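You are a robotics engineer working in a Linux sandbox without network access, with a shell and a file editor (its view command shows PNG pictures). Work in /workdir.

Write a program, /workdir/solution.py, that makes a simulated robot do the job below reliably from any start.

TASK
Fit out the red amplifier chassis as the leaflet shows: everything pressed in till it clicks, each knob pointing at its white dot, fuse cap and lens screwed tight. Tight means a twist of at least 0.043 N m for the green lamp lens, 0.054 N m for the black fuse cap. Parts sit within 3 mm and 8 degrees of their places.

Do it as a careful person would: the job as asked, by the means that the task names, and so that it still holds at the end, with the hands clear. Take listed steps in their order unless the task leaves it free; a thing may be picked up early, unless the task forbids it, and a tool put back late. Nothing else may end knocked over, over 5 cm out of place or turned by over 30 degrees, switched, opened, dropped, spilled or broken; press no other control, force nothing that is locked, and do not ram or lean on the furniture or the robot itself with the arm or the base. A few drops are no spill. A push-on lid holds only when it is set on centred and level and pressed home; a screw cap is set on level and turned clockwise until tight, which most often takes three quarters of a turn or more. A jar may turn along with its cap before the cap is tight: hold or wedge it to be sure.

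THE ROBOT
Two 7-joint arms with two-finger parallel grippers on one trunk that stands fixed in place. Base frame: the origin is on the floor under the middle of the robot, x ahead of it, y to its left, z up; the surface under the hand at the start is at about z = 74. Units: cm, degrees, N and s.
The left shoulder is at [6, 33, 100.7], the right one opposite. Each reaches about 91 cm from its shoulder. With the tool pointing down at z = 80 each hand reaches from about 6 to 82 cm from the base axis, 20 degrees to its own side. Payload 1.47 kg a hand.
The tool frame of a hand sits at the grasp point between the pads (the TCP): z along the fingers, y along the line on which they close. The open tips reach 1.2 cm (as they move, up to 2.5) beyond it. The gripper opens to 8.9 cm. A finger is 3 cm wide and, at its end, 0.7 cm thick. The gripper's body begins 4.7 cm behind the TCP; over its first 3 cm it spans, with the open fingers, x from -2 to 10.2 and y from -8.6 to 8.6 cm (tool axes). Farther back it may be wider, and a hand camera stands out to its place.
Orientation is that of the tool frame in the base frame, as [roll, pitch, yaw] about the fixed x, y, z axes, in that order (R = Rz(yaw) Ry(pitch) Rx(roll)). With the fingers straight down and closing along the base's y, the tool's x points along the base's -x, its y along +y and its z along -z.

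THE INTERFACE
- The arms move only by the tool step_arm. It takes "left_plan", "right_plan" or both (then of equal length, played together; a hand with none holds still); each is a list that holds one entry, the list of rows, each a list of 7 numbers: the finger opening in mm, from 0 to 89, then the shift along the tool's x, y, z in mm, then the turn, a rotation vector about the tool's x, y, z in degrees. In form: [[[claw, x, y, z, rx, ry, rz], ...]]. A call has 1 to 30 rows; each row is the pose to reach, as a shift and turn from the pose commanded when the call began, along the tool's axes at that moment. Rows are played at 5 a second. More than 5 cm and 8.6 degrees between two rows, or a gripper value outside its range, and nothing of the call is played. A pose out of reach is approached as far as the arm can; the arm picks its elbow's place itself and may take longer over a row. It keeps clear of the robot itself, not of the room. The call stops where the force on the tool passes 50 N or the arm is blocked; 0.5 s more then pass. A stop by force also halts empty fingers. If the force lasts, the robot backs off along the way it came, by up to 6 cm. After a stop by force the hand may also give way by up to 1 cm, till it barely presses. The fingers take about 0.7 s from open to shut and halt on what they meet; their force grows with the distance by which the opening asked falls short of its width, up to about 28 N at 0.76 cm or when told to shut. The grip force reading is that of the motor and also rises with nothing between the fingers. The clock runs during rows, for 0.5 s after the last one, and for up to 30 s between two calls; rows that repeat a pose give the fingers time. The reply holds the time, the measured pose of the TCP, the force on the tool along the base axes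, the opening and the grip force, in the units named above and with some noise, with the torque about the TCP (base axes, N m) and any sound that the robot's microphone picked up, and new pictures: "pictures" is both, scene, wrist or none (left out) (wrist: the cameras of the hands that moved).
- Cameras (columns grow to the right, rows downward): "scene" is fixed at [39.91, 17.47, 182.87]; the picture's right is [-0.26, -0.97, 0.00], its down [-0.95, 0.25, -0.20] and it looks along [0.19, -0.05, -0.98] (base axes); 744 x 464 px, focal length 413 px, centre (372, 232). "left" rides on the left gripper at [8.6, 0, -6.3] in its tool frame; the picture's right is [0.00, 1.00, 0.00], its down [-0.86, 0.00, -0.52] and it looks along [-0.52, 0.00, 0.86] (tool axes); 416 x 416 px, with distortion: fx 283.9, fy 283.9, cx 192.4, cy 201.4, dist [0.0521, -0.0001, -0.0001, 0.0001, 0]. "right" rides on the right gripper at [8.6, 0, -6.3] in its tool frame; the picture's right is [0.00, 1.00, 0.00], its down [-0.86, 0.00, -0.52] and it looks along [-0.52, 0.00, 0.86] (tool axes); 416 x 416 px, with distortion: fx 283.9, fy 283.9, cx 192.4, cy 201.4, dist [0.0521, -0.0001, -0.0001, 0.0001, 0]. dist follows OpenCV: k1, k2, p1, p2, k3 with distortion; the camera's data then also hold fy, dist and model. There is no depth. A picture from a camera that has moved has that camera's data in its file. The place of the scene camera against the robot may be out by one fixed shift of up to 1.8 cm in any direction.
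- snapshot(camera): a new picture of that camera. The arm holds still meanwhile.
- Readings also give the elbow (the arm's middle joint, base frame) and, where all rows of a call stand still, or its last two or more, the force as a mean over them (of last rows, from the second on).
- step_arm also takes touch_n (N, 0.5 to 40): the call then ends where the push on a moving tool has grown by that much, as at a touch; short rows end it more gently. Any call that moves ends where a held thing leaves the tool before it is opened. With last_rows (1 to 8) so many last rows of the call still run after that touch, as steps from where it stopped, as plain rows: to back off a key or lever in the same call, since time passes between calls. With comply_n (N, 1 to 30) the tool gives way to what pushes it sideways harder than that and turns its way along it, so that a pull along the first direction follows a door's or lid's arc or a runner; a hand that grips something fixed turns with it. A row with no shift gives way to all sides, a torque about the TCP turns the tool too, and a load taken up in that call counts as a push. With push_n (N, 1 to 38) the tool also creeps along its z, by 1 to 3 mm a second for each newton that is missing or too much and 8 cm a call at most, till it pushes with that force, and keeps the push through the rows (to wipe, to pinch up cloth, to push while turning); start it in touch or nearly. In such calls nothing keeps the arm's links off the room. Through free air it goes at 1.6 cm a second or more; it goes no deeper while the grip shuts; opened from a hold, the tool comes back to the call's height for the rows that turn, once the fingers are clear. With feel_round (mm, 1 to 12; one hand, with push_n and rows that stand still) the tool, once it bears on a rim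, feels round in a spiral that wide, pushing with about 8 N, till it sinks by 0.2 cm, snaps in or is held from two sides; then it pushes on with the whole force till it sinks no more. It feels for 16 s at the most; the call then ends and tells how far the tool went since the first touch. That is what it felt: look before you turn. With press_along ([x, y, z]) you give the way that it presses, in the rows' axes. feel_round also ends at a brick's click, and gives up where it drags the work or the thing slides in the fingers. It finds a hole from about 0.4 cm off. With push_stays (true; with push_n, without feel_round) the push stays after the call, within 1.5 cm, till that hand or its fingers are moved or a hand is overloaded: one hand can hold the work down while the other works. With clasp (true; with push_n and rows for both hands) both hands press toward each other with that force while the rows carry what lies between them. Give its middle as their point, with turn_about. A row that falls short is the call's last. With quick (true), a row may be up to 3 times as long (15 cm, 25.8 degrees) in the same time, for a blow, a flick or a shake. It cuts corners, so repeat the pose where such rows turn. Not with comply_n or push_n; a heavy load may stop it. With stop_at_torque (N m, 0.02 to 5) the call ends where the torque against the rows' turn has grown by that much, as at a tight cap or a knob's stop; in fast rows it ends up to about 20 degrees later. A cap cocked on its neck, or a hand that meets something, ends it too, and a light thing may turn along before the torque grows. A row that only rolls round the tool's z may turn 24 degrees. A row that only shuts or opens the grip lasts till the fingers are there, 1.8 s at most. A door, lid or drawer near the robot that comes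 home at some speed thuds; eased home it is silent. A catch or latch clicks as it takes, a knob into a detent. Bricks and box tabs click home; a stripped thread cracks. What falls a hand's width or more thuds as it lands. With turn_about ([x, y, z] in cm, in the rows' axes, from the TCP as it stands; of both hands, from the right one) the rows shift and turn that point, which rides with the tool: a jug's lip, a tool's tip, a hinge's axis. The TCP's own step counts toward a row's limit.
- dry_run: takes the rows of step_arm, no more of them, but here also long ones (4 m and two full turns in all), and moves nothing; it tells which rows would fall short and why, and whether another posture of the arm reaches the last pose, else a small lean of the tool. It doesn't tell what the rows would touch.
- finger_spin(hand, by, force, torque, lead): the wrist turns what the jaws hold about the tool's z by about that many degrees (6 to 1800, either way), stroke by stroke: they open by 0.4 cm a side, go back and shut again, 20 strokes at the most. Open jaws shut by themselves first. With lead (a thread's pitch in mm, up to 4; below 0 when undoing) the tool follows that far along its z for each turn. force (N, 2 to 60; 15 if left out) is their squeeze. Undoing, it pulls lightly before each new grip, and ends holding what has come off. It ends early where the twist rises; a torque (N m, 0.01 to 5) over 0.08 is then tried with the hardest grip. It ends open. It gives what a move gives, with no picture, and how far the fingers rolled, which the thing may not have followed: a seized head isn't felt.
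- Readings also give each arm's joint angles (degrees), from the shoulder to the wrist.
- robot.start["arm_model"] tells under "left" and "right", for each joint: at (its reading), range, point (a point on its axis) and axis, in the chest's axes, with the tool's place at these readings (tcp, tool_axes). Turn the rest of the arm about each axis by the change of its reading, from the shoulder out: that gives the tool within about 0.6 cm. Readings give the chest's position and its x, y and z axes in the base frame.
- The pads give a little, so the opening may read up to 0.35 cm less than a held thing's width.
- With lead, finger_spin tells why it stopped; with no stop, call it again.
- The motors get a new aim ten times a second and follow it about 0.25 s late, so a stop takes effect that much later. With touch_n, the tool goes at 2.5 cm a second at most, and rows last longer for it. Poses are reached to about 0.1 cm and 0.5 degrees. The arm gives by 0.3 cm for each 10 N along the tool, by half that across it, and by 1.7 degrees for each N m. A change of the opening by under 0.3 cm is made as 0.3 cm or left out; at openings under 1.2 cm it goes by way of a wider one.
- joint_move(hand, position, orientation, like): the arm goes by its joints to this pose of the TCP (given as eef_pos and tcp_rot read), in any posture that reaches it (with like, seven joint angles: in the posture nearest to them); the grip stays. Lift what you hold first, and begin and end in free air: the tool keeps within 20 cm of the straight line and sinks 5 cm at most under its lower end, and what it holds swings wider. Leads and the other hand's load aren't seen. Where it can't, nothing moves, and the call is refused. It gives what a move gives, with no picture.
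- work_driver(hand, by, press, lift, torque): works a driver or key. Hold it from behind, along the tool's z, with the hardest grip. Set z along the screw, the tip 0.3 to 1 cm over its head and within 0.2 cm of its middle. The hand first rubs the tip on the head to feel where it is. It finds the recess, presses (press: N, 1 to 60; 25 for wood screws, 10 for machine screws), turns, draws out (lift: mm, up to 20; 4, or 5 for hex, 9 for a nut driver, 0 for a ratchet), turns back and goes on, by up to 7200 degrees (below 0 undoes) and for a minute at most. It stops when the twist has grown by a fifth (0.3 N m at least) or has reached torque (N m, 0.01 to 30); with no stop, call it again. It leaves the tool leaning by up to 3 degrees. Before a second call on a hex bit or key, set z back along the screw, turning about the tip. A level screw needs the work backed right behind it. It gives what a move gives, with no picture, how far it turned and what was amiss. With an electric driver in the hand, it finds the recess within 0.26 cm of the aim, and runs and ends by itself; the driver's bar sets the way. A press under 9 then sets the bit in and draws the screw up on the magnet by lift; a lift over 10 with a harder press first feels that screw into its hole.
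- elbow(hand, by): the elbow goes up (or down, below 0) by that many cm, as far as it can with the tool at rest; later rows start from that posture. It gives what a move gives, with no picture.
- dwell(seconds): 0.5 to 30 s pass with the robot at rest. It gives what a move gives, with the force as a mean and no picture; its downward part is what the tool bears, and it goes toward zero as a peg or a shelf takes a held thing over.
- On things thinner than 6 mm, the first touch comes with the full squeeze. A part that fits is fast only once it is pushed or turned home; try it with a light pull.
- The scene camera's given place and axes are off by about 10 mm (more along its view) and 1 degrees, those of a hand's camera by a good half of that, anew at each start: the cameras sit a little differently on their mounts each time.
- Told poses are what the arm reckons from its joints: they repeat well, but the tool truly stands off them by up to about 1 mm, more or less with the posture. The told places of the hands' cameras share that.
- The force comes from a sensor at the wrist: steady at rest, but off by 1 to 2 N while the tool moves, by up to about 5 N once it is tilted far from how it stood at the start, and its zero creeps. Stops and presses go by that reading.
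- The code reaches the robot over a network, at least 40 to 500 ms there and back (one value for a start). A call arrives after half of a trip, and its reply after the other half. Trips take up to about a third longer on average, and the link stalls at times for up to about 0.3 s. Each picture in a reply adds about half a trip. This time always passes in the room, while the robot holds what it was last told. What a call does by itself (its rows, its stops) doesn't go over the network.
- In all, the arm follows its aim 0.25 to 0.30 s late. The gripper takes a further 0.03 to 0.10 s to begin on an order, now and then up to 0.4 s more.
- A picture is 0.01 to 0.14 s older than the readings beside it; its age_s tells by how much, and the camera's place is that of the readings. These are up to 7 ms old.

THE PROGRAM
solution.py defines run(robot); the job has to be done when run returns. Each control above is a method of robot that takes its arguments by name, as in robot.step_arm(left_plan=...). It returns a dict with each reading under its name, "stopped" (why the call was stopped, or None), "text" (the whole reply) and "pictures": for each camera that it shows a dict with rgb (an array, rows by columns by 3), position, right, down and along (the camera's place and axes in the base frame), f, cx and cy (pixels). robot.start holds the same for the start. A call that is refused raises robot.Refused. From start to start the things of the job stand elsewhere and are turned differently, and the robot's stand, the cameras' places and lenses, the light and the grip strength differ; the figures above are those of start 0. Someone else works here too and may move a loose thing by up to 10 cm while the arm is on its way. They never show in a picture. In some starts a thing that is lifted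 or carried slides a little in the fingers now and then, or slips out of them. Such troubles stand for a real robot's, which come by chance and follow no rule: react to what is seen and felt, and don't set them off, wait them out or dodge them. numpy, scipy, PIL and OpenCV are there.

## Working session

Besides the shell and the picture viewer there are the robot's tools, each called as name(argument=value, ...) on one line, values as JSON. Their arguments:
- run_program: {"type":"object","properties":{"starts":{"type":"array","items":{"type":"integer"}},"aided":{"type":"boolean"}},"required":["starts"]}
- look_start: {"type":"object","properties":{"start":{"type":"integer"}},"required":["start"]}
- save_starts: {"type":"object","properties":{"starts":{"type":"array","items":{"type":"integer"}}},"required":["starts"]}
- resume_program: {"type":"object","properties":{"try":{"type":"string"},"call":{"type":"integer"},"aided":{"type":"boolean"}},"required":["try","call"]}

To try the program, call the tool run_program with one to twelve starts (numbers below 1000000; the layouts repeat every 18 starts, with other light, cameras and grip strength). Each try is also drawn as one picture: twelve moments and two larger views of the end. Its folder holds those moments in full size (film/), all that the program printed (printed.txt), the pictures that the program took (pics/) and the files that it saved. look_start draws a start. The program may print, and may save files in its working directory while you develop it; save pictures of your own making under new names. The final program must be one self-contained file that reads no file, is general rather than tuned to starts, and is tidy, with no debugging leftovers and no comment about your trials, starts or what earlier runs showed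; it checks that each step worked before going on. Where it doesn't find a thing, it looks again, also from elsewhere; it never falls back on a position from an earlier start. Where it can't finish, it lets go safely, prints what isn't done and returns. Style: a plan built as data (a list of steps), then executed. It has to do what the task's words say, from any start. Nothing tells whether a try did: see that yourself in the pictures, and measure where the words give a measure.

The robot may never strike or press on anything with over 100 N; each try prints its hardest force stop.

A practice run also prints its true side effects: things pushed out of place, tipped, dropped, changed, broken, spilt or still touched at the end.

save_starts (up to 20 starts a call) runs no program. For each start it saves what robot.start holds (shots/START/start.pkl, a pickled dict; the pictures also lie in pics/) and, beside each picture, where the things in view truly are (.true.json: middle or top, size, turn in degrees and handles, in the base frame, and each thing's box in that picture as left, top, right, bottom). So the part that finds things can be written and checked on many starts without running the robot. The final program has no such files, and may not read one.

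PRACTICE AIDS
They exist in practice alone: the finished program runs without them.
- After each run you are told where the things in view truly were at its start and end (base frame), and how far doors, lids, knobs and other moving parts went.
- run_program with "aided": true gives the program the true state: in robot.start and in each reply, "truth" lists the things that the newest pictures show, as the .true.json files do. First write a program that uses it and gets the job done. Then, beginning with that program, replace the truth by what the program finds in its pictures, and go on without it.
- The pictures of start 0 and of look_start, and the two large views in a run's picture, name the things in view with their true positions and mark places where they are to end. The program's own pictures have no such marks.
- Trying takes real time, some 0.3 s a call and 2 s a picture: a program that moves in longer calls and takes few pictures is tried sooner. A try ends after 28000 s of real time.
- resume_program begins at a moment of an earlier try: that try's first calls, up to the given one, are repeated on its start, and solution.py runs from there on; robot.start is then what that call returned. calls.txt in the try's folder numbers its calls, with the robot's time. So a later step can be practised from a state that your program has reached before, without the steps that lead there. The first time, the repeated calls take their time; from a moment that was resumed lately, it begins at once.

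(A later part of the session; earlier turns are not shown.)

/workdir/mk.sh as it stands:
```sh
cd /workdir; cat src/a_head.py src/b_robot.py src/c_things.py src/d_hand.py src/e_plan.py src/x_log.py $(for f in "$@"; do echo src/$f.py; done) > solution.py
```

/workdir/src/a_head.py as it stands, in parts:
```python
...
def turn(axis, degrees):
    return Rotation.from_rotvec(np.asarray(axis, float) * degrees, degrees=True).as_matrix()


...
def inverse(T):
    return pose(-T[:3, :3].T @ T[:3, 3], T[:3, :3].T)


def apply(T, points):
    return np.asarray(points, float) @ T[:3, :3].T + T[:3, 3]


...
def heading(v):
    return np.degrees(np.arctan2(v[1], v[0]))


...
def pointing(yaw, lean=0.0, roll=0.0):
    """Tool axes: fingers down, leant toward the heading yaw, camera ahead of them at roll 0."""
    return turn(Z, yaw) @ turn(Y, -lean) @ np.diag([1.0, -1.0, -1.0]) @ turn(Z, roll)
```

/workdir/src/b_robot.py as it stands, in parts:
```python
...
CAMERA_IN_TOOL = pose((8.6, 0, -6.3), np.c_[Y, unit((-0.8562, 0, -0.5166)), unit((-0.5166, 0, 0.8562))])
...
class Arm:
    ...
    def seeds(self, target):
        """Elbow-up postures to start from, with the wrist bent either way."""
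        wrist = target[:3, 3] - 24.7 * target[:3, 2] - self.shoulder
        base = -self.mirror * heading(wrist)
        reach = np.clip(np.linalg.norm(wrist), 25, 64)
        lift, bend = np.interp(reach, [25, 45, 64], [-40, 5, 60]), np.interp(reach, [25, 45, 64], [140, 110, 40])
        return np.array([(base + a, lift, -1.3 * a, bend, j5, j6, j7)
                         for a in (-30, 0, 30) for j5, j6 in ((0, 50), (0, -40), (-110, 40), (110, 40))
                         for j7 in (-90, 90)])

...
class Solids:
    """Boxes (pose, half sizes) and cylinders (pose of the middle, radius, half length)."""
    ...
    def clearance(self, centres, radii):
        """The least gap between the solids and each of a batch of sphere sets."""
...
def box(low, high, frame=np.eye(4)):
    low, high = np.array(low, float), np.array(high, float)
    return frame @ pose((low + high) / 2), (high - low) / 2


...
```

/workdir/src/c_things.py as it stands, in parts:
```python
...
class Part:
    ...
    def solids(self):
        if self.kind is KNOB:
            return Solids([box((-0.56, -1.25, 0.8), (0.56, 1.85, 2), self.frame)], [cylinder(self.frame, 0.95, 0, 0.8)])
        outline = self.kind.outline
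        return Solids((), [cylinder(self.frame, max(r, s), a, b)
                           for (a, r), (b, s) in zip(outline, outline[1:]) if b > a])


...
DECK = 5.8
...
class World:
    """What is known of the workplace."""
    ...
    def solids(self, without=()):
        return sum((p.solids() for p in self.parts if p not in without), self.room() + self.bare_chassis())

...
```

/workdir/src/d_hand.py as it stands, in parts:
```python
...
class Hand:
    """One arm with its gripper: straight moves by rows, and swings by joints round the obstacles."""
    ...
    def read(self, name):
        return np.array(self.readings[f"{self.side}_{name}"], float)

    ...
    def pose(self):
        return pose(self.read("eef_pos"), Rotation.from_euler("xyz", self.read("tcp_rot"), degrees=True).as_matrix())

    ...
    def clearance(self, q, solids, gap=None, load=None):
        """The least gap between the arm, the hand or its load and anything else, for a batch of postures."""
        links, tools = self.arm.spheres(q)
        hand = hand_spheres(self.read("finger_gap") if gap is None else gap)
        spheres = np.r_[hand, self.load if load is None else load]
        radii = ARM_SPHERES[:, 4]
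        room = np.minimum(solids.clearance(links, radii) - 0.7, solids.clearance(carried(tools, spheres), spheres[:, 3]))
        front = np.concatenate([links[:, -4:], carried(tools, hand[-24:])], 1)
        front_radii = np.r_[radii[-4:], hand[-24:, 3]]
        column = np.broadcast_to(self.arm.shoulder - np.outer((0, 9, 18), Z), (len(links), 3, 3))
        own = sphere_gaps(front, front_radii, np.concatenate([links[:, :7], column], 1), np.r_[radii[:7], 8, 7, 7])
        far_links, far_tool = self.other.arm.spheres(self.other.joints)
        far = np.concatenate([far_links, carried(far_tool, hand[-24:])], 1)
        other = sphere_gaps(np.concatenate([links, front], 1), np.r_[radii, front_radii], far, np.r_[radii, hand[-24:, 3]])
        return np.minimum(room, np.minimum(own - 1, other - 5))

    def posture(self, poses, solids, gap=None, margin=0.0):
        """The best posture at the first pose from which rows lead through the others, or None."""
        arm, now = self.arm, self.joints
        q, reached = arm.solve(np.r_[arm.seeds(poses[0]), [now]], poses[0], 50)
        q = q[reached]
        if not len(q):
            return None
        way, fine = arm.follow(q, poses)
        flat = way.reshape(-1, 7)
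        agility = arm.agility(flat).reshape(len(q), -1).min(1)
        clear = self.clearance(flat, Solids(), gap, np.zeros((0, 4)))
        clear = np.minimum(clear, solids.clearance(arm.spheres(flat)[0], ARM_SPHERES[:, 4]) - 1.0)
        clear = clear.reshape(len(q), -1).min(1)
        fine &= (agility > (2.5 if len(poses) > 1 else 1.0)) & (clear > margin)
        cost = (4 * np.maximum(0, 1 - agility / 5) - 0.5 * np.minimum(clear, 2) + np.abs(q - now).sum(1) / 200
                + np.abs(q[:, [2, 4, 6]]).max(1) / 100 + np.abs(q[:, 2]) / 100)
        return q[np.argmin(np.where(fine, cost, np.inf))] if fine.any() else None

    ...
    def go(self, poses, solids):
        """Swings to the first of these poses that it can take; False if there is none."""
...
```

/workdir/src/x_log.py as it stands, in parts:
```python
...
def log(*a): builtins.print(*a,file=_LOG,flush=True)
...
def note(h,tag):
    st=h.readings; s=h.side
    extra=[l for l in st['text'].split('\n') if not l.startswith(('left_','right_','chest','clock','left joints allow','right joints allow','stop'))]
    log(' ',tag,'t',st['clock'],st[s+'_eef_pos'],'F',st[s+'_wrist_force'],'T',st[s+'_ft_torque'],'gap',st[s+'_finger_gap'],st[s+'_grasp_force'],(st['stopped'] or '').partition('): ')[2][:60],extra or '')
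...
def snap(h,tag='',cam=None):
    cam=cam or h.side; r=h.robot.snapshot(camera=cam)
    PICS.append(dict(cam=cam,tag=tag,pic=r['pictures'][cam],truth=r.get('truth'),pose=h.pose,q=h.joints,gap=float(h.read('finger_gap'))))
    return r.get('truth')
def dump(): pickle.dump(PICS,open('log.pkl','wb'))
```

View /workdir/pics/m.png

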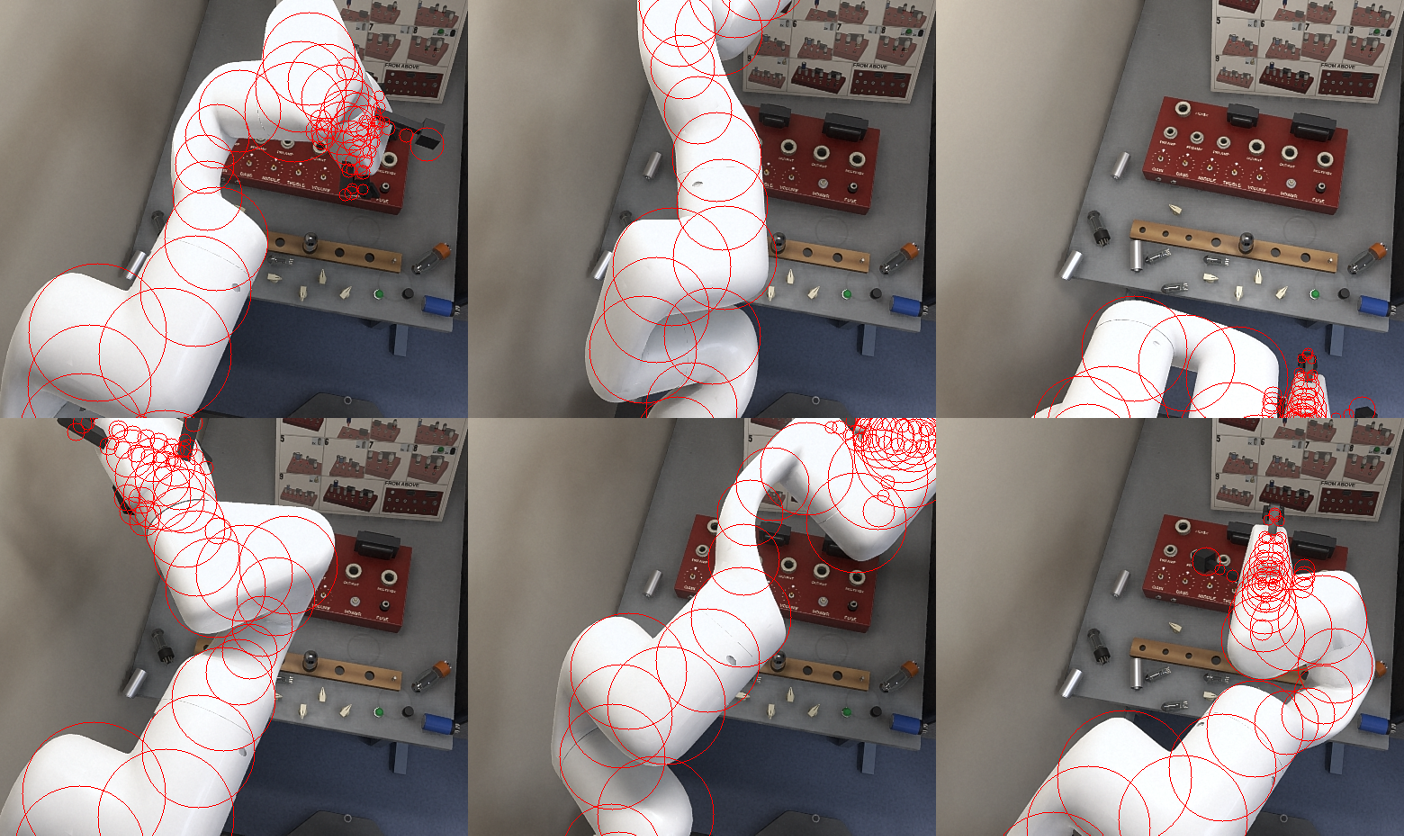

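```bash
cd /workdir; python - <<'E'
s=open('src/b_robot.py').read()
s=s.replace("for a in (-30, 0, 30) for j5, j6 in","for a in (-50, -25, 0, 25, 50) for j5, j6 in")
open('src/b_robot.py','w').write(s)
s=open('src/d_hand.py').read()
s=s.replace("solids.clearance(links, radii) - 0.7","solids.clearance(links, radii) - 1.0").replace("ARM_SPHERES[:, 4]) - 1.0)\n        clear = clear","ARM_SPHERES[:, 4]) - 1.5)\n        clear = clear")
open('src/d_hand.py','w').write(s)
E
cat > src/e9.py <<'E'
def viewpoints(point, distance, lean, yaw, roll, outward):
    wish = pointing(yaw, lean)[:, 2]; out=[]
    for l,y in [(lean,yaw)]+[(l,outward+y) for l in (0,12,24,36,48) for y in (range(0,360,45) if l else (0,))]:
        axes=pointing(y,l)
        for r in range(-180,180,30):
            R=axes@turn(Z,90+y-outward+roll+r)
            out.append((np.degrees(np.arccos(min(1,axes[:,2]@wish)))+abs(r)/4,pose(point-distance*axes[:,2],R)@inverse(CAMERA_IN_TOOL)))
    return [T for c,T in sorted(out,key=lambda o:o[0])]
def run(robot):
  try:
    rd=dict(robot.start); h=Hand(robot,'left',rd); o=Hand(robot,'right',rd); h.other,o.other=o,h
    t=robot.start['truth']; f=[x for x in t if 'cartridge' in x['name']][0]; c=[x for x in t if 'chassis' in x['name']][0]
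    W=World(pose(f['centre'][:2]+[74]),pose(c['centre'][:2]+[74],turn(Z,c['yaw'])))
    S=Solids([box((37,-90,0),(150,90,88)),box((-90,49,0),(150,90,200)),box((37,-90,0),(150,-14,150)),box((-20,-48,60),(17,48,74))])
    log(o.go([pose((22,-30,108),pointing(20,0,0))],S))
    def look(p,d,lean,dyaw,roll,S,tag):
        out=heading(p-h.arm.shoulder); t0=time.time()
        try:
            if h.go(viewpoints(p,d,lean,out+dyaw,roll,out),S): snap(h,tag); log(tag,p,h.pose[:3,3],h.joints,round(time.time()-t0,1))
            else: log('none',tag,p)
        except Trouble as e: log('TROUBLE',e); note(h,'')
    look(np.array([66,16,74.]),55,20,15,0,S,'over')
    S=W.solids()+Solids([box((-12,-14,0),(40,57,11),W.bench)])
    for x,d,lean,dyaw,roll in ((-7,25,0,0,0),(-7,24,0,0,60),(-9,22,15,0,120),(-5,22,35,0,60),(-7,22,40,0,0),(-9,22,35,0,-60),(-5,22,15,0,-120),(-7,24,0,0,-60)):
        look(apply(W.chassis,(x,-6,DECK)),d,lean,dyaw,roll,S,'cal')
    for x,y in [(22,-8),(12,-8),(4,-8),(-6,-8),(-6,4),(4,8),(-6,16),(4,22),(-6,28),(4,36),(-6,39),(-6,50),(4,50),(14,50),(24,50)]:
        look(apply(W.bench,(x,y,0)),27,0,0,0,S,'survey')
    snap(h,'scene','scene')
  finally: dump()
E
sh mk.sh e9; time python mock.py 2; cut -c1-150 /tmp/mock/log.txt
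```

```text
mock ok 60
True
over [66. 16. 74.] [ 46.84  17.34 115.08] [  3.62 -42.49  17.28 145.27   6.8   25.66  -0.13] 0.0
cal [91.72  8.85 79.8 ] [84.82 10.79 93.78] [11.61 49.39  5.92 68.72 -9.49 19.09  5.71] 0.0
cal [91.72  8.85 79.8 ] [86.1  12.57 92.91] [  7.93  55.77   6.71  55.7   24.42  33.39 -53.88] 0.0
cal [92.07  6.88 79.8 ] [86.37 10.76 90.63] [  8.19  58.09   9.33  57.02  25.92  27.18 -57.93] 0.0
cal [91.38 10.82 79.8 ] [85.67 15.98 90.08] [   2.4    58.31    7.18   55.07   44.     40.67 -103.82] 0.1
cal [91.72  8.85 79.8 ] [83.35 11.21 89.24] [ 17.43  50.49   2.95  82.09  28.88  -8.79 -28.43] 0.1
cal [92.07  6.88 79.8 ] [84.51  5.46 90.08] [ 27.86  65.39  -5.61  42.75 -41.53  44.86  99.3 ] 0.2
cal [91.38 10.82 79.8 ] [84.49 10.49 90.63] [ 20.72  52.9   -4.52  65.09 -36.03  25.3   64.75] 0.1
cal [91.72  8.85 79.8 ] [84.98  8.61 92.91] [ 19.99  55.8    0.16  55.02 -32.3   34.92  57.12] 0.0
survey [ 84.5 -16.   74. ] [ 78.06 -11.98  89.93] [28.53 61.49  6.31 53.52 -9.95 22.22  5.12] 0.0
survey [ 74.5 -16.   74. ] [ 71.16 -13.61  91.16] [33.86 51.98  2.94 61.08 -3.46 35.9   1.68] 0.0
survey [ 66.5 -16.   74. ] [ 63.31 -13.41  91.16] [37.18 36.79  2.24 87.12 -2.66 25.02  1.69] 0.0
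survey [ 56.5 -16.   74. ] [ 53.55 -13.14  91.16] [ 42.79  23.24   1.4  108.83  -1.5   16.83   1.08] 0.0
survey [56.5 -4.  74. ] [53.19 -1.57 91.16] [ 37.31  10.52  -1.01 127.32   0.64  11.06  -0.48] 0.0
survey [66.5  0.  74. ] [62.89  1.97 91.16] [ 30.91  20.83  -2.28 112.5    2.3   15.59  -1.66] 0.0
survey [56.5  8.  74. ] [52.82  9.83 91.16] [ 26.32   0.13   0.04 140.63   0.02   8.13  -0.02] 0.0
survey [66.5 14.  74. ] [62.58 15.23 91.16] [ 22.22  11.87  -4.57 125.51   3.25  11.57  -2.44] 0.0
survey [56.5 20.  74. ] [52.52 21.02 91.16] [ 20.34  -7.38  -6.44 149.    -3.65   7.24   2.77] 0.0
survey [66.5 28.  74. ] [62.41 28.34 91.16] [ 11.01   7.45  -6.02 131.48   2.93  10.01  -2.22] 0.0
survey [56.5 31.  74. ] [52.39 31.16 91.16] [  5.53 -10.4   -3.72 152.13  -2.92   7.16   2.2 ] 0.0
survey [56.5 42.  74. ] [53.36 39.35 91.16] [ -6.92  -5.91   2.25 141.78 -45.11  24.68  73.8 ] 0.0
survey [66.5 42.  74. ] [63.28 39.45 91.16] [  2.35  11.    -6.16 122.06 -39.08  26.06  67.37] 0.0
survey [76.5 42.  74. ] [73.23 39.51 91.16] [  1.13  27.76  -4.09  98.48 -30.7   31.41  58.49] 0.0
survey [86.5 42.  74. ] [83.19 39.56 91.16] [ -0.41  48.98  -1.26  64.   -24.27  43.53  49.61] 0.0
real	0m1.682s
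user	0m1.700s
sys	0m0.097s
```

run_program(starts=[18,19,20,21,22,23,24,25,26,27,28,34])

```text
start 18: the program crashed; ended at 0 s after 0 calls; force stops 0; side effects: none; picture: runs/017_start18/film.png
truly, at the start (base frame, cm): red amplifier chassis middle [75.2, 15.7, 79.5], turned -95.0 degrees; white cartridge fuse middle [52.5, -8.0, 75.6], turned -90.0 degrees; small preamp valve middle [63.6, 14.7, 75.0], turned -90.0 degrees; silver shielding can middle [50.0, 42.4, 75.3], turned 128.0 degrees; small preamp valve middle [44.4, 27.0, 75.0], turned -178.0 degrees; silver shielding can middle [42.4, 21.0, 75.3], turned -83.0 degrees; small preamp valve middle [45.4, 44.9, 75.0], turned -167.0 degrees; silver shielding can middle [57.3, 39.9, 75.3], turned 111.0 degrees; black-based output valve middle [52.5, 17.0, 78.8], turned -90.0 degrees; black-based output valve middle [46.9, -8.9, 75.5], turned 138.0 degrees; tan-based rectifier valve middle [60.1, -15.2, 75.8], turned -113.0 degrees; blue filter capacitor middle [52.5, -2.8, 78.1], turned -90.0 degrees; cream pointer knob middle [46.8, 22.4, 75.0], turned -161.0 degrees; cream pointer knob middle [45.8, 14.8, 75.0], turned -97.0 degrees; cream pointer knob middle [45.0, 10.2, 75.0], turned -77.0 degrees; cream pointer knob middle [45.1, 5.4, 75.0], turned -72.0 degrees
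truly, at the end (base frame, cm): red amplifier chassis middle [75.2, 15.7, 79.5], turned -95.0 degrees; white cartridge fuse middle [52.5, -8.0, 75.6], turned -90.0 degrees; small preamp valve middle [63.6, 14.7, 75.0], turned -90.0 degrees; silver shielding can middle [50.0, 42.4, 75.3], turned 128.0 degrees; small preamp valve middle [44.4, 27.0, 75.0], turned -178.0 degrees; silver shielding can middle [42.4, 21.0, 75.3], turned -83.0 degrees; small preamp valve middle [45.4, 44.9, 75.0], turned -167.0 degrees; silver shielding can middle [57.3, 39.9, 75.3], turned 111.0 degrees; black-based output valve middle [52.5, 17.0, 78.8], turned -90.0 degrees; black-based output valve middle [46.9, -8.9, 75.5], turned 138.0 degrees; tan-based rectifier valve middle [60.1, -15.2, 75.8], turned -113.0 degrees; blue filter capacitor middle [52.5, -2.8, 78.1], turned -90.0 degrees; cream pointer knob middle [46.8, 22.4, 75.0], turned -161.0 degrees; cream pointer knob middle [45.8, 14.8, 75.0], turned -97.0 degrees; cream pointer knob middle [45.0, 10.2, 75.0], turned -77.0 degrees; cream pointer knob middle [45.1, 5.4, 75.0], turned -72.0 degrees
Traceback (most recent call last):
  File "solution.py", line 762, in run
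    t=robot.start['truth']; f=[x for x in t if 'cartridge' in x['name']][0]; c=[x for x in t if 'chassis' in x['name']][0]
      ~~~~~~~~~~~^^^^^^^^^
KeyError: 'truth'

start 19: the program crashed; ended at 0 s after 0 calls; force stops 0; side effects: none; picture: runs/017_start19/film.png
truly, at the start (base frame, cm): red amplifier chassis middle [72.0, 21.9, 79.5], turned 88.0 degrees; white cartridge fuse middle [52.5, -3.0, 75.6], turned -90.0 degrees; small preamp valve middle [52.5, 48.6, 75.0], turned 93.0 degrees; silver shielding can middle [47.6, 48.6, 75.3], turned 37.0 degrees; small preamp valve middle [56.2, 35.9, 75.0], turned 77.0 degrees; silver shielding can middle [50.2, 42.5, 75.3], turned -179.0 degrees; small preamp valve middle [42.7, 44.4, 75.0], turned -145.0 degrees; silver shielding can middle [45.2, 33.3, 75.3], turned 10.0 degrees; black-based output valve middle [52.5, 22.0, 78.8], turned -90.0 degrees; black-based output valve middle [52.5, 15.4, 78.8], turned -90.0 degrees; tan-based rectifier valve middle [64.3, -11.5, 75.8], turned -111.0 degrees; blue filter capacitor middle [45.2, -14.5, 75.7], turned 75.0 degrees; cream pointer knob middle [45.6, 26.6, 75.0], turned -74.0 degrees; cream pointer knob middle [46.0, 21.1, 75.0], turned -23.0 degrees; cream pointer knob middle [43.2, 15.5, 75.0], turned -84.0 degrees; cream pointer knob middle [46.8, 10.6, 75.0], turned -64.0 degrees
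truly, at the end (base frame, cm): red amplifier chassis middle [72.0, 21.9, 79.5], turned 88.0 degrees; white cartridge fuse middle [52.5, -3.0, 75.6], turned -90.0 degrees; small preamp valve middle [52.5, 48.6, 75.0], turned 93.0 degrees; silver shielding can middle [47.6, 48.6, 75.3], turned 37.0 degrees; small preamp valve middle [56.2, 35.9, 75.0], turned 77.0 degrees; silver shielding can middle [50.2, 42.5, 75.3], turned -179.0 degrees; small preamp valve middle [42.7, 44.4, 75.0], turned -145.0 degrees; silver shielding can middle [45.2, 33.3, 75.3], turned 10.0 degrees; black-based output valve middle [52.5, 22.0, 78.8], turned -90.0 degrees; black-based output valve middle [52.5, 15.4, 78.8], turned -90.0 degrees; tan-based rectifier valve middle [64.3, -11.5, 75.8], turned -111.0 degrees; blue filter capacitor middle [45.2, -14.5, 75.7], turned 75.0 degrees; cream pointer knob middle [45.6, 26.6, 75.0], turned -74.0 degrees; cream pointer knob middle [46.0, 21.1, 75.0], turned -23.0 degrees; cream pointer knob middle [43.2, 15.5, 75.0], turned -84.0 degrees; cream pointer knob middle [46.8, 10.6, 75.0], turned -64.0 degrees
Traceback (most recent call last):
  File "solution.py", line 762, in run
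    t=robot.start['truth']; f=[x for x in t if 'cartridge' in x['name']][0]; c=[x for x in t if 'chassis' in x['name']][0]
      ~~~~~~~~~~~^^^^^^^^^
KeyError: 'truth'

start 20: the program crashed; ended at 0 s after 0 calls; force stops 0; side effects: none; picture: runs/017_start20/film.png
truly, at the start (base frame, cm): red amplifier chassis middle [84.6, 14.7, 79.5], turned 100.0 degrees; white cartridge fuse middle [62.5, -8.0, 75.6], turned -90.0 degrees; small preamp valve middle [66.2, 35.1, 75.0], turned -19.0 degrees; silver shielding can middle [55.4, 42.9, 75.3], turned -63.0 degrees; small preamp valve middle [55.8, 12.8, 75.0], turned -55.0 degrees; silver shielding can middle [53.9, 33.3, 75.3], turned -143.0 degrees; small preamp valve middle [63.8, 39.8, 75.0], turned -116.0 degrees; silver shielding can middle [55.8, 26.7, 77.1], turned -90.0 degrees; black-based output valve middle [62.5, 17.0, 78.8], turned -90.0 degrees; black-based output valve middle [67.0, 12.1, 75.6], turned -96.0 degrees; tan-based rectifier valve middle [62.5, 3.8, 79.7], turned -90.0 degrees; blue filter capacitor middle [71.9, -14.6, 75.7], turned 156.0 degrees; cream pointer knob middle [54.2, 20.4, 75.0], turned 2.0 degrees; cream pointer knob middle [54.1, 15.9, 75.0], turned -92.0 degrees; cream pointer knob middle [51.9, 10.4, 75.0], turned 173.0 degrees; cream pointer knob middle [55.9, 5.0, 75.0], turned -64.0 degrees
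truly, at the end (base frame, cm): red amplifier chassis middle [84.6, 14.7, 79.5], turned 100.0 degrees; white cartridge fuse middle [62.5, -8.0, 75.6], turned -90.0 degrees; small preamp valve middle [66.2, 35.1, 75.0], turned -19.0 degrees; silver shielding can middle [55.4, 42.9, 75.3], turned -63.0 degrees; small preamp valve middle [55.8, 12.8, 75.0], turned -55.0 degrees; silver shielding can middle [53.9, 33.3, 75.3], turned -143.0 degrees; small preamp valve middle [63.8, 39.8, 75.0], turned -116.0 degrees; silver shielding can middle [55.8, 26.7, 77.1], turned -90.0 degrees; black-based output valve middle [62.5, 17.0, 78.8], turned -90.0 degrees; black-based output valve middle [67.0, 12.1, 75.6], turned -96.0 degrees; tan-based rectifier valve middle [62.5, 3.8, 79.7], turned -90.0 degrees; blue filter capacitor middle [71.9, -14.6, 75.7], turned 156.0 degrees; cream pointer knob middle [54.2, 20.4, 75.0], turned 2.0 degrees; cream pointer knob middle [54.1, 15.9, 75.0], turned -92.0 degrees; cream pointer knob middle [51.9, 10.4, 75.0], turned 173.0 degrees; cream pointer knob middle [55.9, 5.0, 75.0], turned -64.0 degrees
Traceback (most recent call last):
  File "solution.py", line 762, in run
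    t=robot.start['truth']; f=[x for x in t if 'cartridge' in x['name']][0]; c=[x for x in t if 'chassis' in x['name']][0]
      ~~~~~~~~~~~^^^^^^^^^
KeyError: 'truth'

start 21: the program crashed; ended at 0 s after 0 calls; force stops 0; side effects: none; picture: runs/017_start21/film.png
truly, at the start (base frame, cm): red amplifier chassis middle [78.7, 21.9, 79.5], turned -110.0 degrees; white cartridge fuse middle [57.5, -3.0, 75.6], turned -90.0 degrees; small preamp valve middle [54.3, 41.5, 75.0], turned -5.0 degrees; silver shielding can middle [47.8, 42.1, 75.3], turned 164.0 degrees; small preamp valve middle [48.8, 48.2, 75.0], turned -45.0 degrees; silver shielding can middle [53.4, 32.3, 75.3], turned -93.0 degrees; small preamp valve middle [46.3, 29.9, 75.0], turned -70.0 degrees; silver shielding can middle [46.5, 35.0, 75.3], turned 20.0 degrees; black-based output valve middle [57.5, 22.0, 78.8], turned -90.0 degrees; black-based output valve middle [57.2, -8.5, 75.5], turned -122.0 degrees; tan-based rectifier valve middle [57.5, 8.8, 79.7], turned -90.0 degrees; blue filter capacitor middle [57.5, 2.2, 78.1], turned -90.0 degrees; cream pointer knob middle [52.6, 24.9, 75.0], turned 94.0 degrees; cream pointer knob middle [51.8, 20.7, 75.0], turned -102.0 degrees; cream pointer knob middle [51.6, 15.2, 75.0], turned -89.0 degrees; cream pointer knob middle [51.0, 10.5, 75.0], turned 123.0 degrees
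truly, at the end (base frame, cm): red amplifier chassis middle [78.7, 21.9, 79.5], turned -110.0 degrees; white cartridge fuse middle [57.5, -3.0, 75.6], turned -90.0 degrees; small preamp valve middle [54.3, 41.5, 75.0], turned -5.0 degrees; silver shielding can middle [47.8, 42.1, 75.3], turned 164.0 degrees; small preamp valve middle [48.8, 48.2, 75.0], turned -45.0 degrees; silver shielding can middle [53.4, 32.3, 75.3], turned -93.0 degrees; small preamp valve middle [46.3, 29.9, 75.0], turned -70.0 degrees; silver shielding can middle [46.5, 35.0, 75.3], turned 20.0 degrees; black-based output valve middle [57.5, 22.0, 78.8], turned -90.0 degrees; black-based output valve middle [57.2, -8.5, 75.5], turned -122.0 degrees; tan-based rectifier valve middle [57.5, 8.8, 79.7], turned -90.0 degrees; blue filter capacitor middle [57.5, 2.2, 78.1], turned -90.0 degrees; cream pointer knob middle [52.6, 24.9, 75.0], turned 94.0 degrees; cream pointer knob middle [51.8, 20.7, 75.0], turned -102.0 degrees; cream pointer knob middle [51.6, 15.2, 75.0], turned -89.0 degrees; cream pointer knob middle [51.0, 10.5, 75.0], turned 123.0 degrees
Traceback (most recent call last):
  File "solution.py", line 762, in run
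    t=robot.start['truth']; f=[x for x in t if 'cartridge' in x['name']][0]; c=[x for x in t if 'chassis' in x['name']][0]
      ~~~~~~~~~~~^^^^^^^^^
KeyError: 'truth'

start 22: the program crashed; ended at 0 s after 0 calls; force stops 0; side effects: none; picture: runs/017_start22/film.png
truly, at the start (base frame, cm): red amplifier chassis middle [77.8, 13.5, 79.5], turned -90.0 degrees; white cartridge fuse middle [62.5, -8.0, 75.6], turned -90.0 degrees; small preamp valve middle [71.2, 38.7, 75.0], turned -160.0 degrees; silver shielding can middle [56.9, 23.0, 75.3], turned 171.0 degrees; small preamp valve middle [52.3, 28.6, 75.0], turned 85.0 degrees; silver shielding can middle [64.5, 40.2, 75.3], turned 42.0 degrees; small preamp valve middle [57.3, 46.7, 75.0], turned 145.0 degrees; silver shielding can middle [56.0, 38.2, 75.3], turned -150.0 degrees; black-based output valve middle [62.5, 17.0, 78.8], turned -90.0 degrees; black-based output valve middle [62.5, 10.4, 78.8], turned -90.0 degrees; tan-based rectifier valve middle [57.7, -10.3, 75.8], turned 8.0 degrees; blue filter capacitor middle [69.5, -15.9, 75.7], turned -78.0 degrees; cream pointer knob middle [58.3, 32.0, 75.0], turned -167.0 degrees; cream pointer knob middle [55.5, 16.8, 75.0], turned -99.0 degrees; cream pointer knob middle [54.3, 12.4, 75.0], turned -72.0 degrees; cream pointer knob middle [52.7, 5.7, 75.0], turned 168.0 degrees
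truly, at the end (base frame, cm): red amplifier chassis middle [77.8, 13.5, 79.5], turned -90.0 degrees; white cartridge fuse middle [62.5, -8.0, 75.6], turned -90.0 degrees; small preamp valve middle [71.2, 38.7, 75.0], turned -160.0 degrees; silver shielding can middle [56.9, 23.0, 75.3], turned 171.0 degrees; small preamp valve middle [52.3, 28.6, 75.0], turned 85.0 degrees; silver shielding can middle [64.5, 40.2, 75.3], turned 42.0 degrees; small preamp valve middle [57.3, 46.7, 75.0], turned 145.0 degrees; silver shielding can middle [56.0, 38.2, 75.3], turned -150.0 degrees; black-based output valve middle [62.5, 17.0, 78.8], turned -90.0 degrees; black-based output valve middle [62.5, 10.4, 78.8], turned -90.0 degrees; tan-based rectifier valve middle [57.7, -10.3, 75.8], turned 8.0 degrees; blue filter capacitor middle [69.5, -15.9, 75.7], turned -78.0 degrees; cream pointer knob middle [58.3, 32.0, 75.0], turned -167.0 degrees; cream pointer knob middle [55.5, 16.8, 75.0], turned -99.0 degrees; cream pointer knob middle [54.3, 12.4, 75.0], turned -72.0 degrees; cream pointer knob middle [52.7, 5.7, 75.0], turned 168.0 degrees
Traceback (most recent call last):
  File "solution.py", line 762, in run
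    t=robot.start['truth']; f=[x for x in t if 'cartridge' in x['name']][0]; c=[x for x in t if 'chassis' in x['name']][0]
      ~~~~~~~~~~~^^^^^^^^^
KeyError: 'truth'

start 23: the program crashed; ended at 0 s after 0 calls; force stops 0; side effects: none; picture: runs/017_start23/film.png
truly, at the start (base frame, cm): red amplifier chassis middle [72.6, 16.2, 79.5], turned -92.0 degrees; white cartridge fuse middle [52.5, -8.0, 75.6], turned -90.0 degrees; small preamp valve middle [45.1, 36.9, 75.0], turned -161.0 degrees; silver shielding can middle [62.3, 43.8, 75.3], turned -141.0 degrees; small preamp valve middle [43.2, 24.1, 75.0], turned 129.0 degrees; silver shielding can middle [45.8, 32.1, 77.1], turned -90.0 degrees; small preamp valve middle [47.4, 27.9, 75.0], turned 155.0 degrees; silver shielding can middle [43.9, 45.4, 75.3], turned 105.0 degrees; black-based output valve middle [52.5, 17.0, 78.8], turned -90.0 degrees; black-based output valve middle [52.5, 39.2, 75.5], turned 77.0 degrees; tan-based rectifier valve middle [61.6, -13.0, 75.8], turned 0.0 degrees; blue filter capacitor middle [52.5, -2.8, 78.1], turned -90.0 degrees; cream pointer knob middle [48.8, 22.9, 75.0], turned -20.0 degrees; cream pointer knob middle [44.3, 16.4, 75.0], turned -131.0 degrees; cream pointer knob middle [44.6, 11.5, 75.0], turned -67.0 degrees; cream pointer knob middle [45.3, 6.2, 75.0], turned -74.0 degrees
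truly, at the end (base frame, cm): red amplifier chassis middle [72.6, 16.2, 79.5], turned -92.0 degrees; white cartridge fuse middle [52.5, -8.0, 75.6], turned -90.0 degrees; small preamp valve middle [45.1, 36.9, 75.0], turned -161.0 degrees; silver shielding can middle [62.3, 43.8, 75.3], turned -141.0 degrees; small preamp valve middle [43.2, 24.1, 75.0], turned 129.0 degrees; silver shielding can middle [45.8, 32.1, 77.1], turned -90.0 degrees; small preamp valve middle [47.4, 27.9, 75.0], turned 155.0 degrees; silver shielding can middle [43.9, 45.4, 75.3], turned 105.0 degrees; black-based output valve middle [52.5, 17.0, 78.8], turned -90.0 degrees; black-based output valve middle [52.5, 39.2, 75.5], turned 77.0 degrees; tan-based rectifier valve middle [61.6, -13.0, 75.8], turned 0.0 degrees; blue filter capacitor middle [52.5, -2.8, 78.1], turned -90.0 degrees; cream pointer knob middle [48.8, 22.9, 75.0], turned -20.0 degrees; cream pointer knob middle [44.3, 16.4, 75.0], turned -131.0 degrees; cream pointer knob middle [44.6, 11.5, 75.0], turned -67.0 degrees; cream pointer knob middle [45.3, 6.2, 75.0], turned -74.0 degrees
Traceback (most recent call last):
  File "solution.py", line 762, in run
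    t=robot.start['truth']; f=[x for x in t if 'cartridge' in x['name']][0]; c=[x for x in t if 'chassis' in x['name']][0]
      ~~~~~~~~~~~^^^^^^^^^
KeyError: 'truth'

start 24: the program crashed; ended at 0 s after 0 calls; force stops 0; side effects: none; picture: runs/017_start24/film.png
truly, at the start (base frame, cm): red amplifier chassis middle [78.1, 12.4, 79.5], turned -87.0 degrees; white cartridge fuse middle [62.5, -8.0, 75.6], turned -90.0 degrees; small preamp valve middle [69.9, 39.7, 75.0], turned 66.0 degrees; silver shielding can middle [63.8, 38.8, 75.3], turned 19.0 degrees; small preamp valve middle [53.1, 34.7, 75.0], turned -24.0 degrees; silver shielding can middle [59.1, 42.5, 75.3], turned -15.0 degrees; small preamp valve middle [62.5, 23.1, 77.7], turned -90.0 degrees; silver shielding can middle [55.1, 40.5, 75.3], turned -156.0 degrees; black-based output valve middle [62.5, 17.0, 78.8], turned -90.0 degrees; black-based output valve middle [62.5, 10.4, 78.8], turned -90.0 degrees; tan-based rectifier valve middle [62.5, 3.8, 79.7], turned -90.0 degrees; blue filter capacitor middle [60.1, -14.1, 75.7], turned 85.0 degrees; cream pointer knob middle [54.1, 20.8, 75.0], turned -77.0 degrees; cream pointer knob middle [52.5, 16.0, 75.0], turned 2.0 degrees; cream pointer knob middle [55.6, 1.7, 75.0], turned -59.0 degrees; cream pointer knob middle [54.3, 9.0, 75.0], turned -92.0 degrees
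truly, at the end (base frame, cm): red amplifier chassis middle [78.1, 12.4, 79.5], turned -87.0 degrees; white cartridge fuse middle [62.5, -8.0, 75.6], turned -90.0 degrees; small preamp valve middle [69.9, 39.7, 75.0], turned 66.0 degrees; silver shielding can middle [63.8, 38.8, 75.3], turned 19.0 degrees; small preamp valve middle [53.1, 34.7, 75.0], turned -24.0 degrees; silver shielding can middle [59.1, 42.5, 75.3], turned -15.0 degrees; small preamp valve middle [62.5, 23.1, 77.7], turned -90.0 degrees; silver shielding can middle [55.1, 40.5, 75.3], turned -156.0 degrees; black-based output valve middle [62.5, 17.0, 78.8], turned -90.0 degrees; black-based output valve middle [62.5, 10.4, 78.8], turned -90.0 degrees; tan-based rectifier valve middle [62.5, 3.8, 79.7], turned -90.0 degrees; blue filter capacitor middle [60.1, -14.1, 75.7], turned 85.0 degrees; cream pointer knob middle [54.1, 20.8, 75.0], turned -77.0 degrees; cream pointer knob middle [52.5, 16.0, 75.0], turned 2.0 degrees; cream pointer knob middle [55.6, 1.7, 75.0], turned -59.0 degrees; cream pointer knob middle [54.3, 9.0, 75.0], turned -92.0 degrees
Traceback (most recent call last):
  File "solution.py", line 762, in run
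    t=robot.start['truth']; f=[x for x in t if 'cartridge' in x['name']][0]; c=[x for x in t if 'chassis' in x['name']][0]
      ~~~~~~~~~~~^^^^^^^^^
KeyError: 'truth'

start 25: the program crashed; ended at 0 s after 0 calls; force stops 0; side effects: none; picture: runs/017_start25/film.png
truly, at the start (base frame, cm): red amplifier chassis middle [80.1, 15.7, 79.5], turned 84.0 degrees; white cartridge fuse middle [57.5, -3.0, 75.6], turned -90.0 degrees; small preamp valve middle [55.2, 42.1, 75.0], turned 128.0 degrees; silver shielding can middle [54.4, 47.9, 75.3], turned 95.0 degrees; small preamp valve middle [49.7, 48.7, 75.0], turned -142.0 degrees; silver shielding can middle [59.0, 49.2, 75.3], turned 141.0 degrees; small preamp valve middle [60.9, 38.2, 75.0], turned -88.0 degrees; silver shielding can middle [48.9, 32.9, 75.3], turned 53.0 degrees; black-based output valve middle [52.6, -1.1, 75.5], turned -176.0 degrees; black-based output valve middle [49.1, 40.6, 75.6], turned 160.0 degrees; tan-based rectifier valve middle [57.5, 8.8, 79.7], turned -90.0 degrees; blue filter capacitor middle [60.5, -8.4, 75.7], turned -38.0 degrees; cream pointer knob middle [51.1, 26.6, 75.0], turned -83.0 degrees; cream pointer knob middle [49.7, 20.6, 75.0], turned -106.0 degrees; cream pointer knob middle [49.9, 15.4, 75.0], turned -86.0 degrees; cream pointer knob middle [51.5, 11.4, 75.0], turned -71.0 degrees
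truly, at the end (base frame, cm): red amplifier chassis middle [80.1, 15.7, 79.5], turned 84.0 degrees; white cartridge fuse middle [57.5, -3.0, 75.6], turned -90.0 degrees; small preamp valve middle [55.2, 42.1, 75.0], turned 128.0 degrees; silver shielding can middle [54.4, 47.9, 75.3], turned 95.0 degrees; small preamp valve middle [49.7, 48.7, 75.0], turned -142.0 degrees; silver shielding can middle [59.0, 49.2, 75.3], turned 141.0 degrees; small preamp valve middle [60.9, 38.2, 75.0], turned -88.0 degrees; silver shielding can middle [48.9, 32.9, 75.3], turned 53.0 degrees; black-based output valve middle [52.6, -1.1, 75.5], turned -176.0 degrees; black-based output valve middle [49.1, 40.6, 75.6], turned 160.0 degrees; tan-based rectifier valve middle [57.5, 8.8, 79.7], turned -90.0 degrees; blue filter capacitor middle [60.5, -8.4, 75.7], turned -38.0 degrees; cream pointer knob middle [51.1, 26.6, 75.0], turned -83.0 degrees; cream pointer knob middle [49.7, 20.6, 75.0], turned -106.0 degrees; cream pointer knob middle [49.9, 15.4, 75.0], turned -86.0 degrees; cream pointer knob middle [51.5, 11.4, 75.0], turned -71.0 degrees
Traceback (most recent call last):
  File "solution.py", line 762, in run
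    t=robot.start['truth']; f=[x for x in t if 'cartridge' in x['name']][0]; c=[x for x in t if 'chassis' in x['name']][0]
      ~~~~~~~~~~~^^^^^^^^^
KeyError: 'truth'

start 26: the program crashed; ended at 0 s after 0 calls; force stops 0; side effects: none; picture: runs/017_start26/film.png
truly, at the start (base frame, cm): red amplifier chassis middle [78.6, 20.8, 79.5], turned -80.0 degrees; white cartridge fuse middle [57.5, 2.0, 75.6], turned -90.0 degrees; small preamp valve middle [48.9, 26.8, 75.0], turned -42.0 degrees; silver shielding can middle [58.0, 53.2, 75.3], turned 113.0 degrees; small preamp valve middle [52.7, 46.6, 75.0], turned 94.0 degrees; silver shielding can middle [71.9, 48.1, 75.3], turned 0.0 degrees; small preamp valve middle [51.8, 53.4, 75.0], turned -1.0 degrees; silver shielding can middle [49.3, 36.4, 77.1], turned -113.0 degrees; black-based output valve middle [57.5, 27.0, 78.8], turned -90.0 degrees; black-based output valve middle [57.5, 20.4, 78.8], turned -90.0 degrees; tan-based rectifier valve middle [57.5, 13.8, 79.7], turned -90.0 degrees; blue filter capacitor middle [59.2, -2.7, 75.7], turned -106.0 degrees; cream pointer knob middle [51.1, 41.5, 75.0], turned 91.0 degrees; cream pointer knob middle [53.0, 26.6, 75.0], turned -7.0 degrees; cream pointer knob middle [51.0, 20.9, 75.0], turned -85.0 degrees; cream pointer knob middle [51.0, 16.3, 75.0], turned -43.0 degrees
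truly, at the end (base frame, cm): red amplifier chassis middle [78.6, 20.8, 79.5], turned -80.0 degrees; white cartridge fuse middle [57.5, 2.0, 75.6], turned -90.0 degrees; small preamp valve middle [48.9, 26.8, 75.0], turned -42.0 degrees; silver shielding can middle [58.0, 53.2, 75.3], turned 113.0 degrees; small preamp valve middle [52.7, 46.6, 75.0], turned 94.0 degrees; silver shielding can middle [71.9, 48.1, 75.3], turned 0.0 degrees; small preamp valve middle [51.8, 53.4, 75.0], turned -1.0 degrees; silver shielding can middle [49.3, 36.4, 77.1], turned -113.0 degrees; black-based output valve middle [57.5, 27.0, 78.8], turned -90.0 degrees; black-based output valve middle [57.5, 20.4, 78.8], turned -90.0 degrees; tan-based rectifier valve middle [57.5, 13.8, 79.7], turned -90.0 degrees; blue filter capacitor middle [59.2, -2.7, 75.7], turned -106.0 degrees; cream pointer knob middle [51.1, 41.5, 75.0], turned 91.0 degrees; cream pointer knob middle [53.0, 26.6, 75.0], turned -7.0 degrees; cream pointer knob middle [51.0, 20.9, 75.0], turned -85.0 degrees; cream pointer knob middle [51.0, 16.3, 75.0], turned -43.0 degrees
Traceback (most recent call last):
  File "solution.py", line 762, in run
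    t=robot.start['truth']; f=[x for x in t if 'cartridge' in x['name']][0]; c=[x for x in t if 'chassis' in x['name']][0]
      ~~~~~~~~~~~^^^^^^^^^
KeyError: 'truth'

start 27: the program crashed; ended at 0 s after 0 calls; force stops 0; side effects: none; picture: runs/017_start27/film.png
truly, at the start (base frame, cm): red amplifier chassis middle [83.6, 15.5, 79.5], turned -78.0 degrees; white cartridge fuse middle [62.5, -8.0, 75.6], turned -90.0 degrees; small preamp valve middle [57.8, 43.8, 75.0], turned 5.0 degrees; silver shielding can middle [50.5, 39.0, 75.3], turned 167.0 degrees; small preamp valve middle [58.6, 37.0, 75.0], turned 106.0 degrees; silver shielding can middle [53.3, 26.8, 77.1], turned -86.0 degrees; small preamp valve middle [64.9, 42.9, 75.0], turned -10.0 degrees; silver shielding can middle [52.6, 46.7, 75.3], turned 175.0 degrees; black-based output valve middle [62.5, 17.0, 78.8], turned -90.0 degrees; black-based output valve middle [62.5, 10.4, 78.8], turned -90.0 degrees; tan-based rectifier valve middle [65.7, -14.9, 75.8], turned 95.0 degrees; blue filter capacitor middle [62.5, -2.8, 78.1], turned -90.0 degrees; cream pointer knob middle [57.1, 21.8, 75.0], turned 81.0 degrees; cream pointer knob middle [53.7, 15.3, 75.0], turned 123.0 degrees; cream pointer knob middle [54.9, 11.1, 75.0], turned -96.0 degrees; cream pointer knob middle [54.9, 6.1, 75.0], turned -56.0 degrees
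truly, at the end (base frame, cm): red amplifier chassis middle [83.6, 15.5, 79.5], turned -78.0 degrees; white cartridge fuse middle [62.5, -8.0, 75.6], turned -90.0 degrees; small preamp valve middle [57.8, 43.8, 75.0], turned 5.0 degrees; silver shielding can middle [50.5, 39.0, 75.3], turned 167.0 degrees; small preamp valve middle [58.6, 37.0, 75.0], turned 106.0 degrees; silver shielding can middle [53.3, 26.8, 77.1], turned -86.0 degrees; small preamp valve middle [64.9, 42.9, 75.0], turned -10.0 degrees; silver shielding can middle [52.6, 46.7, 75.3], turned 175.0 degrees; black-based output valve middle [62.5, 17.0, 78.8], turned -90.0 degrees; black-based output valve middle [62.5, 10.4, 78.8], turned -90.0 degrees; tan-based rectifier valve middle [65.7, -14.9, 75.8], turned 95.0 degrees; blue filter capacitor middle [62.5, -2.8, 78.1], turned -90.0 degrees; cream pointer knob middle [57.1, 21.8, 75.0], turned 81.0 degrees; cream pointer knob middle [53.7, 15.3, 75.0], turned 123.0 degrees; cream pointer knob middle [54.9, 11.1, 75.0], turned -96.0 degrees; cream pointer knob middle [54.9, 6.1, 75.0], turned -56.0 degrees
Traceback (most recent call last):
  File "solution.py", line 762, in run
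    t=robot.start['truth']; f=[x for x in t if 'cartridge' in x['name']][0]; c=[x for x in t if 'chassis' in x['name']][0]
      ~~~~~~~~~~~^^^^^^^^^
KeyError: 'truth'

start 28: the program crashed; ended at 0 s after 0 calls; force stops 0; side effects: none; picture: runs/017_start28/film.png
truly, at the start (base frame, cm): red amplifier chassis middle [82.1, 17.4, 79.5], turned -90.0 degrees; white cartridge fuse middle [62.5, -3.0, 75.6], turned -90.0 degrees; small preamp valve middle [52.0, 34.1, 75.0], turned 67.0 degrees; silver shielding can middle [58.9, 44.5, 75.3], turned 123.0 degrees; small preamp valve middle [51.8, 48.3, 75.0], turned 69.0 degrees; silver shielding can middle [64.0, 44.7, 75.3], turned -67.0 degrees; small preamp valve middle [51.6, 19.4, 75.0], turned 75.0 degrees; silver shielding can middle [57.4, 38.7, 75.3], turned -141.0 degrees; black-based output valve middle [62.5, 22.0, 78.8], turned -90.0 degrees; black-based output valve middle [69.5, -11.4, 75.6], turned -152.0 degrees; tan-based rectifier valve middle [62.5, 8.8, 79.7], turned -90.0 degrees; blue filter capacitor middle [59.7, -10.0, 75.7], turned 35.0 degrees; cream pointer knob middle [54.7, 27.9, 75.0], turned -68.0 degrees; cream pointer knob middle [55.5, 21.4, 75.0], turned -109.0 degrees; cream pointer knob middle [55.2, 16.3, 75.0], turned -89.0 degrees; cream pointer knob middle [54.0, 9.9, 75.0], turned -66.0 degrees
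truly, at the end (base frame, cm): red amplifier chassis middle [82.1, 17.4, 79.5], turned -90.0 degrees; white cartridge fuse middle [62.5, -3.0, 75.6], turned -90.0 degrees; small preamp valve middle [52.0, 34.1, 75.0], turned 67.0 degrees; silver shielding can middle [58.9, 44.5, 75.3], turned 123.0 degrees; small preamp valve middle [51.8, 48.3, 75.0], turned 69.0 degrees; silver shielding can middle [64.0, 44.7, 75.3], turned -67.0 degrees; small preamp valve middle [51.6, 19.4, 75.0], turned 75.0 degrees; silver shielding can middle [57.4, 38.7, 75.3], turned -141.0 degrees; black-based output valve middle [62.5, 22.0, 78.8], turned -90.0 degrees; black-based output valve middle [69.5, -11.4, 75.6], turned -152.0 degrees; tan-based rectifier valve middle [62.5, 8.8, 79.7], turned -90.0 degrees; blue filter capacitor middle [59.7, -10.0, 75.7], turned 35.0 degrees; cream pointer knob middle [54.7, 27.9, 75.0], turned -68.0 degrees; cream pointer knob middle [55.5, 21.4, 75.0], turned -109.0 degrees; cream pointer knob middle [55.2, 16.3, 75.0], turned -89.0 degrees; cream pointer knob middle [54.0, 9.9, 75.0], turned -66.0 degrees
Traceback (most recent call last):
  File "solution.py", line 762, in run
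    t=robot.start['truth']; f=[x for x in t if 'cartridge' in x['name']][0]; c=[x for x in t if 'chassis' in x['name']][0]
      ~~~~~~~~~~~^^^^^^^^^
KeyError: 'truth'

start 34: the program crashed; ended at 0 s after 0 calls; force stops 0; side effects: none; picture: runs/017_start34/film.png
truly, at the start (base frame, cm): red amplifier chassis middle [82.6, 21.8, 79.5], turned 92.0 degrees; white cartridge fuse middle [57.5, 2.0, 75.6], turned -90.0 degrees; small preamp valve middle [53.9, 44.9, 75.0], turned 79.0 degrees; silver shielding can middle [47.5, 46.1, 75.3], turned -125.0 degrees; small preamp valve middle [54.1, 40.3, 76.8], turned -59.0 degrees; silver shielding can middle [66.9, 43.7, 75.3], turned -73.0 degrees; small preamp valve middle [48.1, 35.8, 75.0], turned 144.0 degrees; silver shielding can middle [54.0, 53.4, 75.3], turned 173.0 degrees; black-based output valve middle [61.7, 13.1, 75.5], turned 165.0 degrees; black-based output valve middle [57.5, 20.4, 78.8], turned -90.0 degrees; tan-based rectifier valve middle [65.6, -1.7, 75.8], turned 175.0 degrees; blue filter capacitor middle [52.8, -3.8, 75.7], turned 165.0 degrees; cream pointer knob middle [51.0, 30.6, 75.0], turned -69.0 degrees; cream pointer knob middle [48.9, 26.1, 75.0], turned -112.0 degrees; cream pointer knob middle [49.2, 21.5, 75.0], turned -82.0 degrees; cream pointer knob middle [53.0, 16.1, 75.0], turned 156.0 degrees
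truly, at the end (base frame, cm): red amplifier chassis middle [82.6, 21.8, 79.5], turned 92.0 degrees; white cartridge fuse middle [57.5, 2.0, 75.6], turned -90.0 degrees; small preamp valve middle [53.9, 44.9, 75.0], turned 79.0 degrees; silver shielding can middle [47.5, 46.1, 75.3], turned -125.0 degrees; small preamp valve middle [54.1, 40.3, 76.8], turned -59.0 degrees; silver shielding can middle [66.9, 43.7, 75.3], turned -73.0 degrees; small preamp valve middle [48.1, 35.8, 75.0], turned 144.0 degrees; silver shielding can middle [54.0, 53.4, 75.3], turned 173.0 degrees; black-based output valve middle [61.7, 13.1, 75.5], turned 165.0 degrees; black-based output valve middle [57.5, 20.4, 78.8], turned -90.0 degrees; tan-based rectifier valve middle [65.6, -1.7, 75.8], turned 175.0 degrees; blue filter capacitor middle [52.8, -3.8, 75.7], turned 165.0 degrees; cream pointer knob middle [51.0, 30.6, 75.0], turned -69.0 degrees; cream pointer knob middle [48.9, 26.1, 75.0], turned -112.0 degrees; cream pointer knob middle [49.2, 21.5, 75.0], turned -82.0 degrees; cream pointer knob middle [53.0, 16.1, 75.0], turned 156.0 degrees
Traceback (most recent call last):
  File "solution.py", line 762, in run
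    t=robot.start['truth']; f=[x for x in t if 'cartridge' in x['name']][0]; c=[x for x in t if 'chassis' in x['name']][0]
      ~~~~~~~~~~~^^^^^^^^^
KeyError: 'truth'
```

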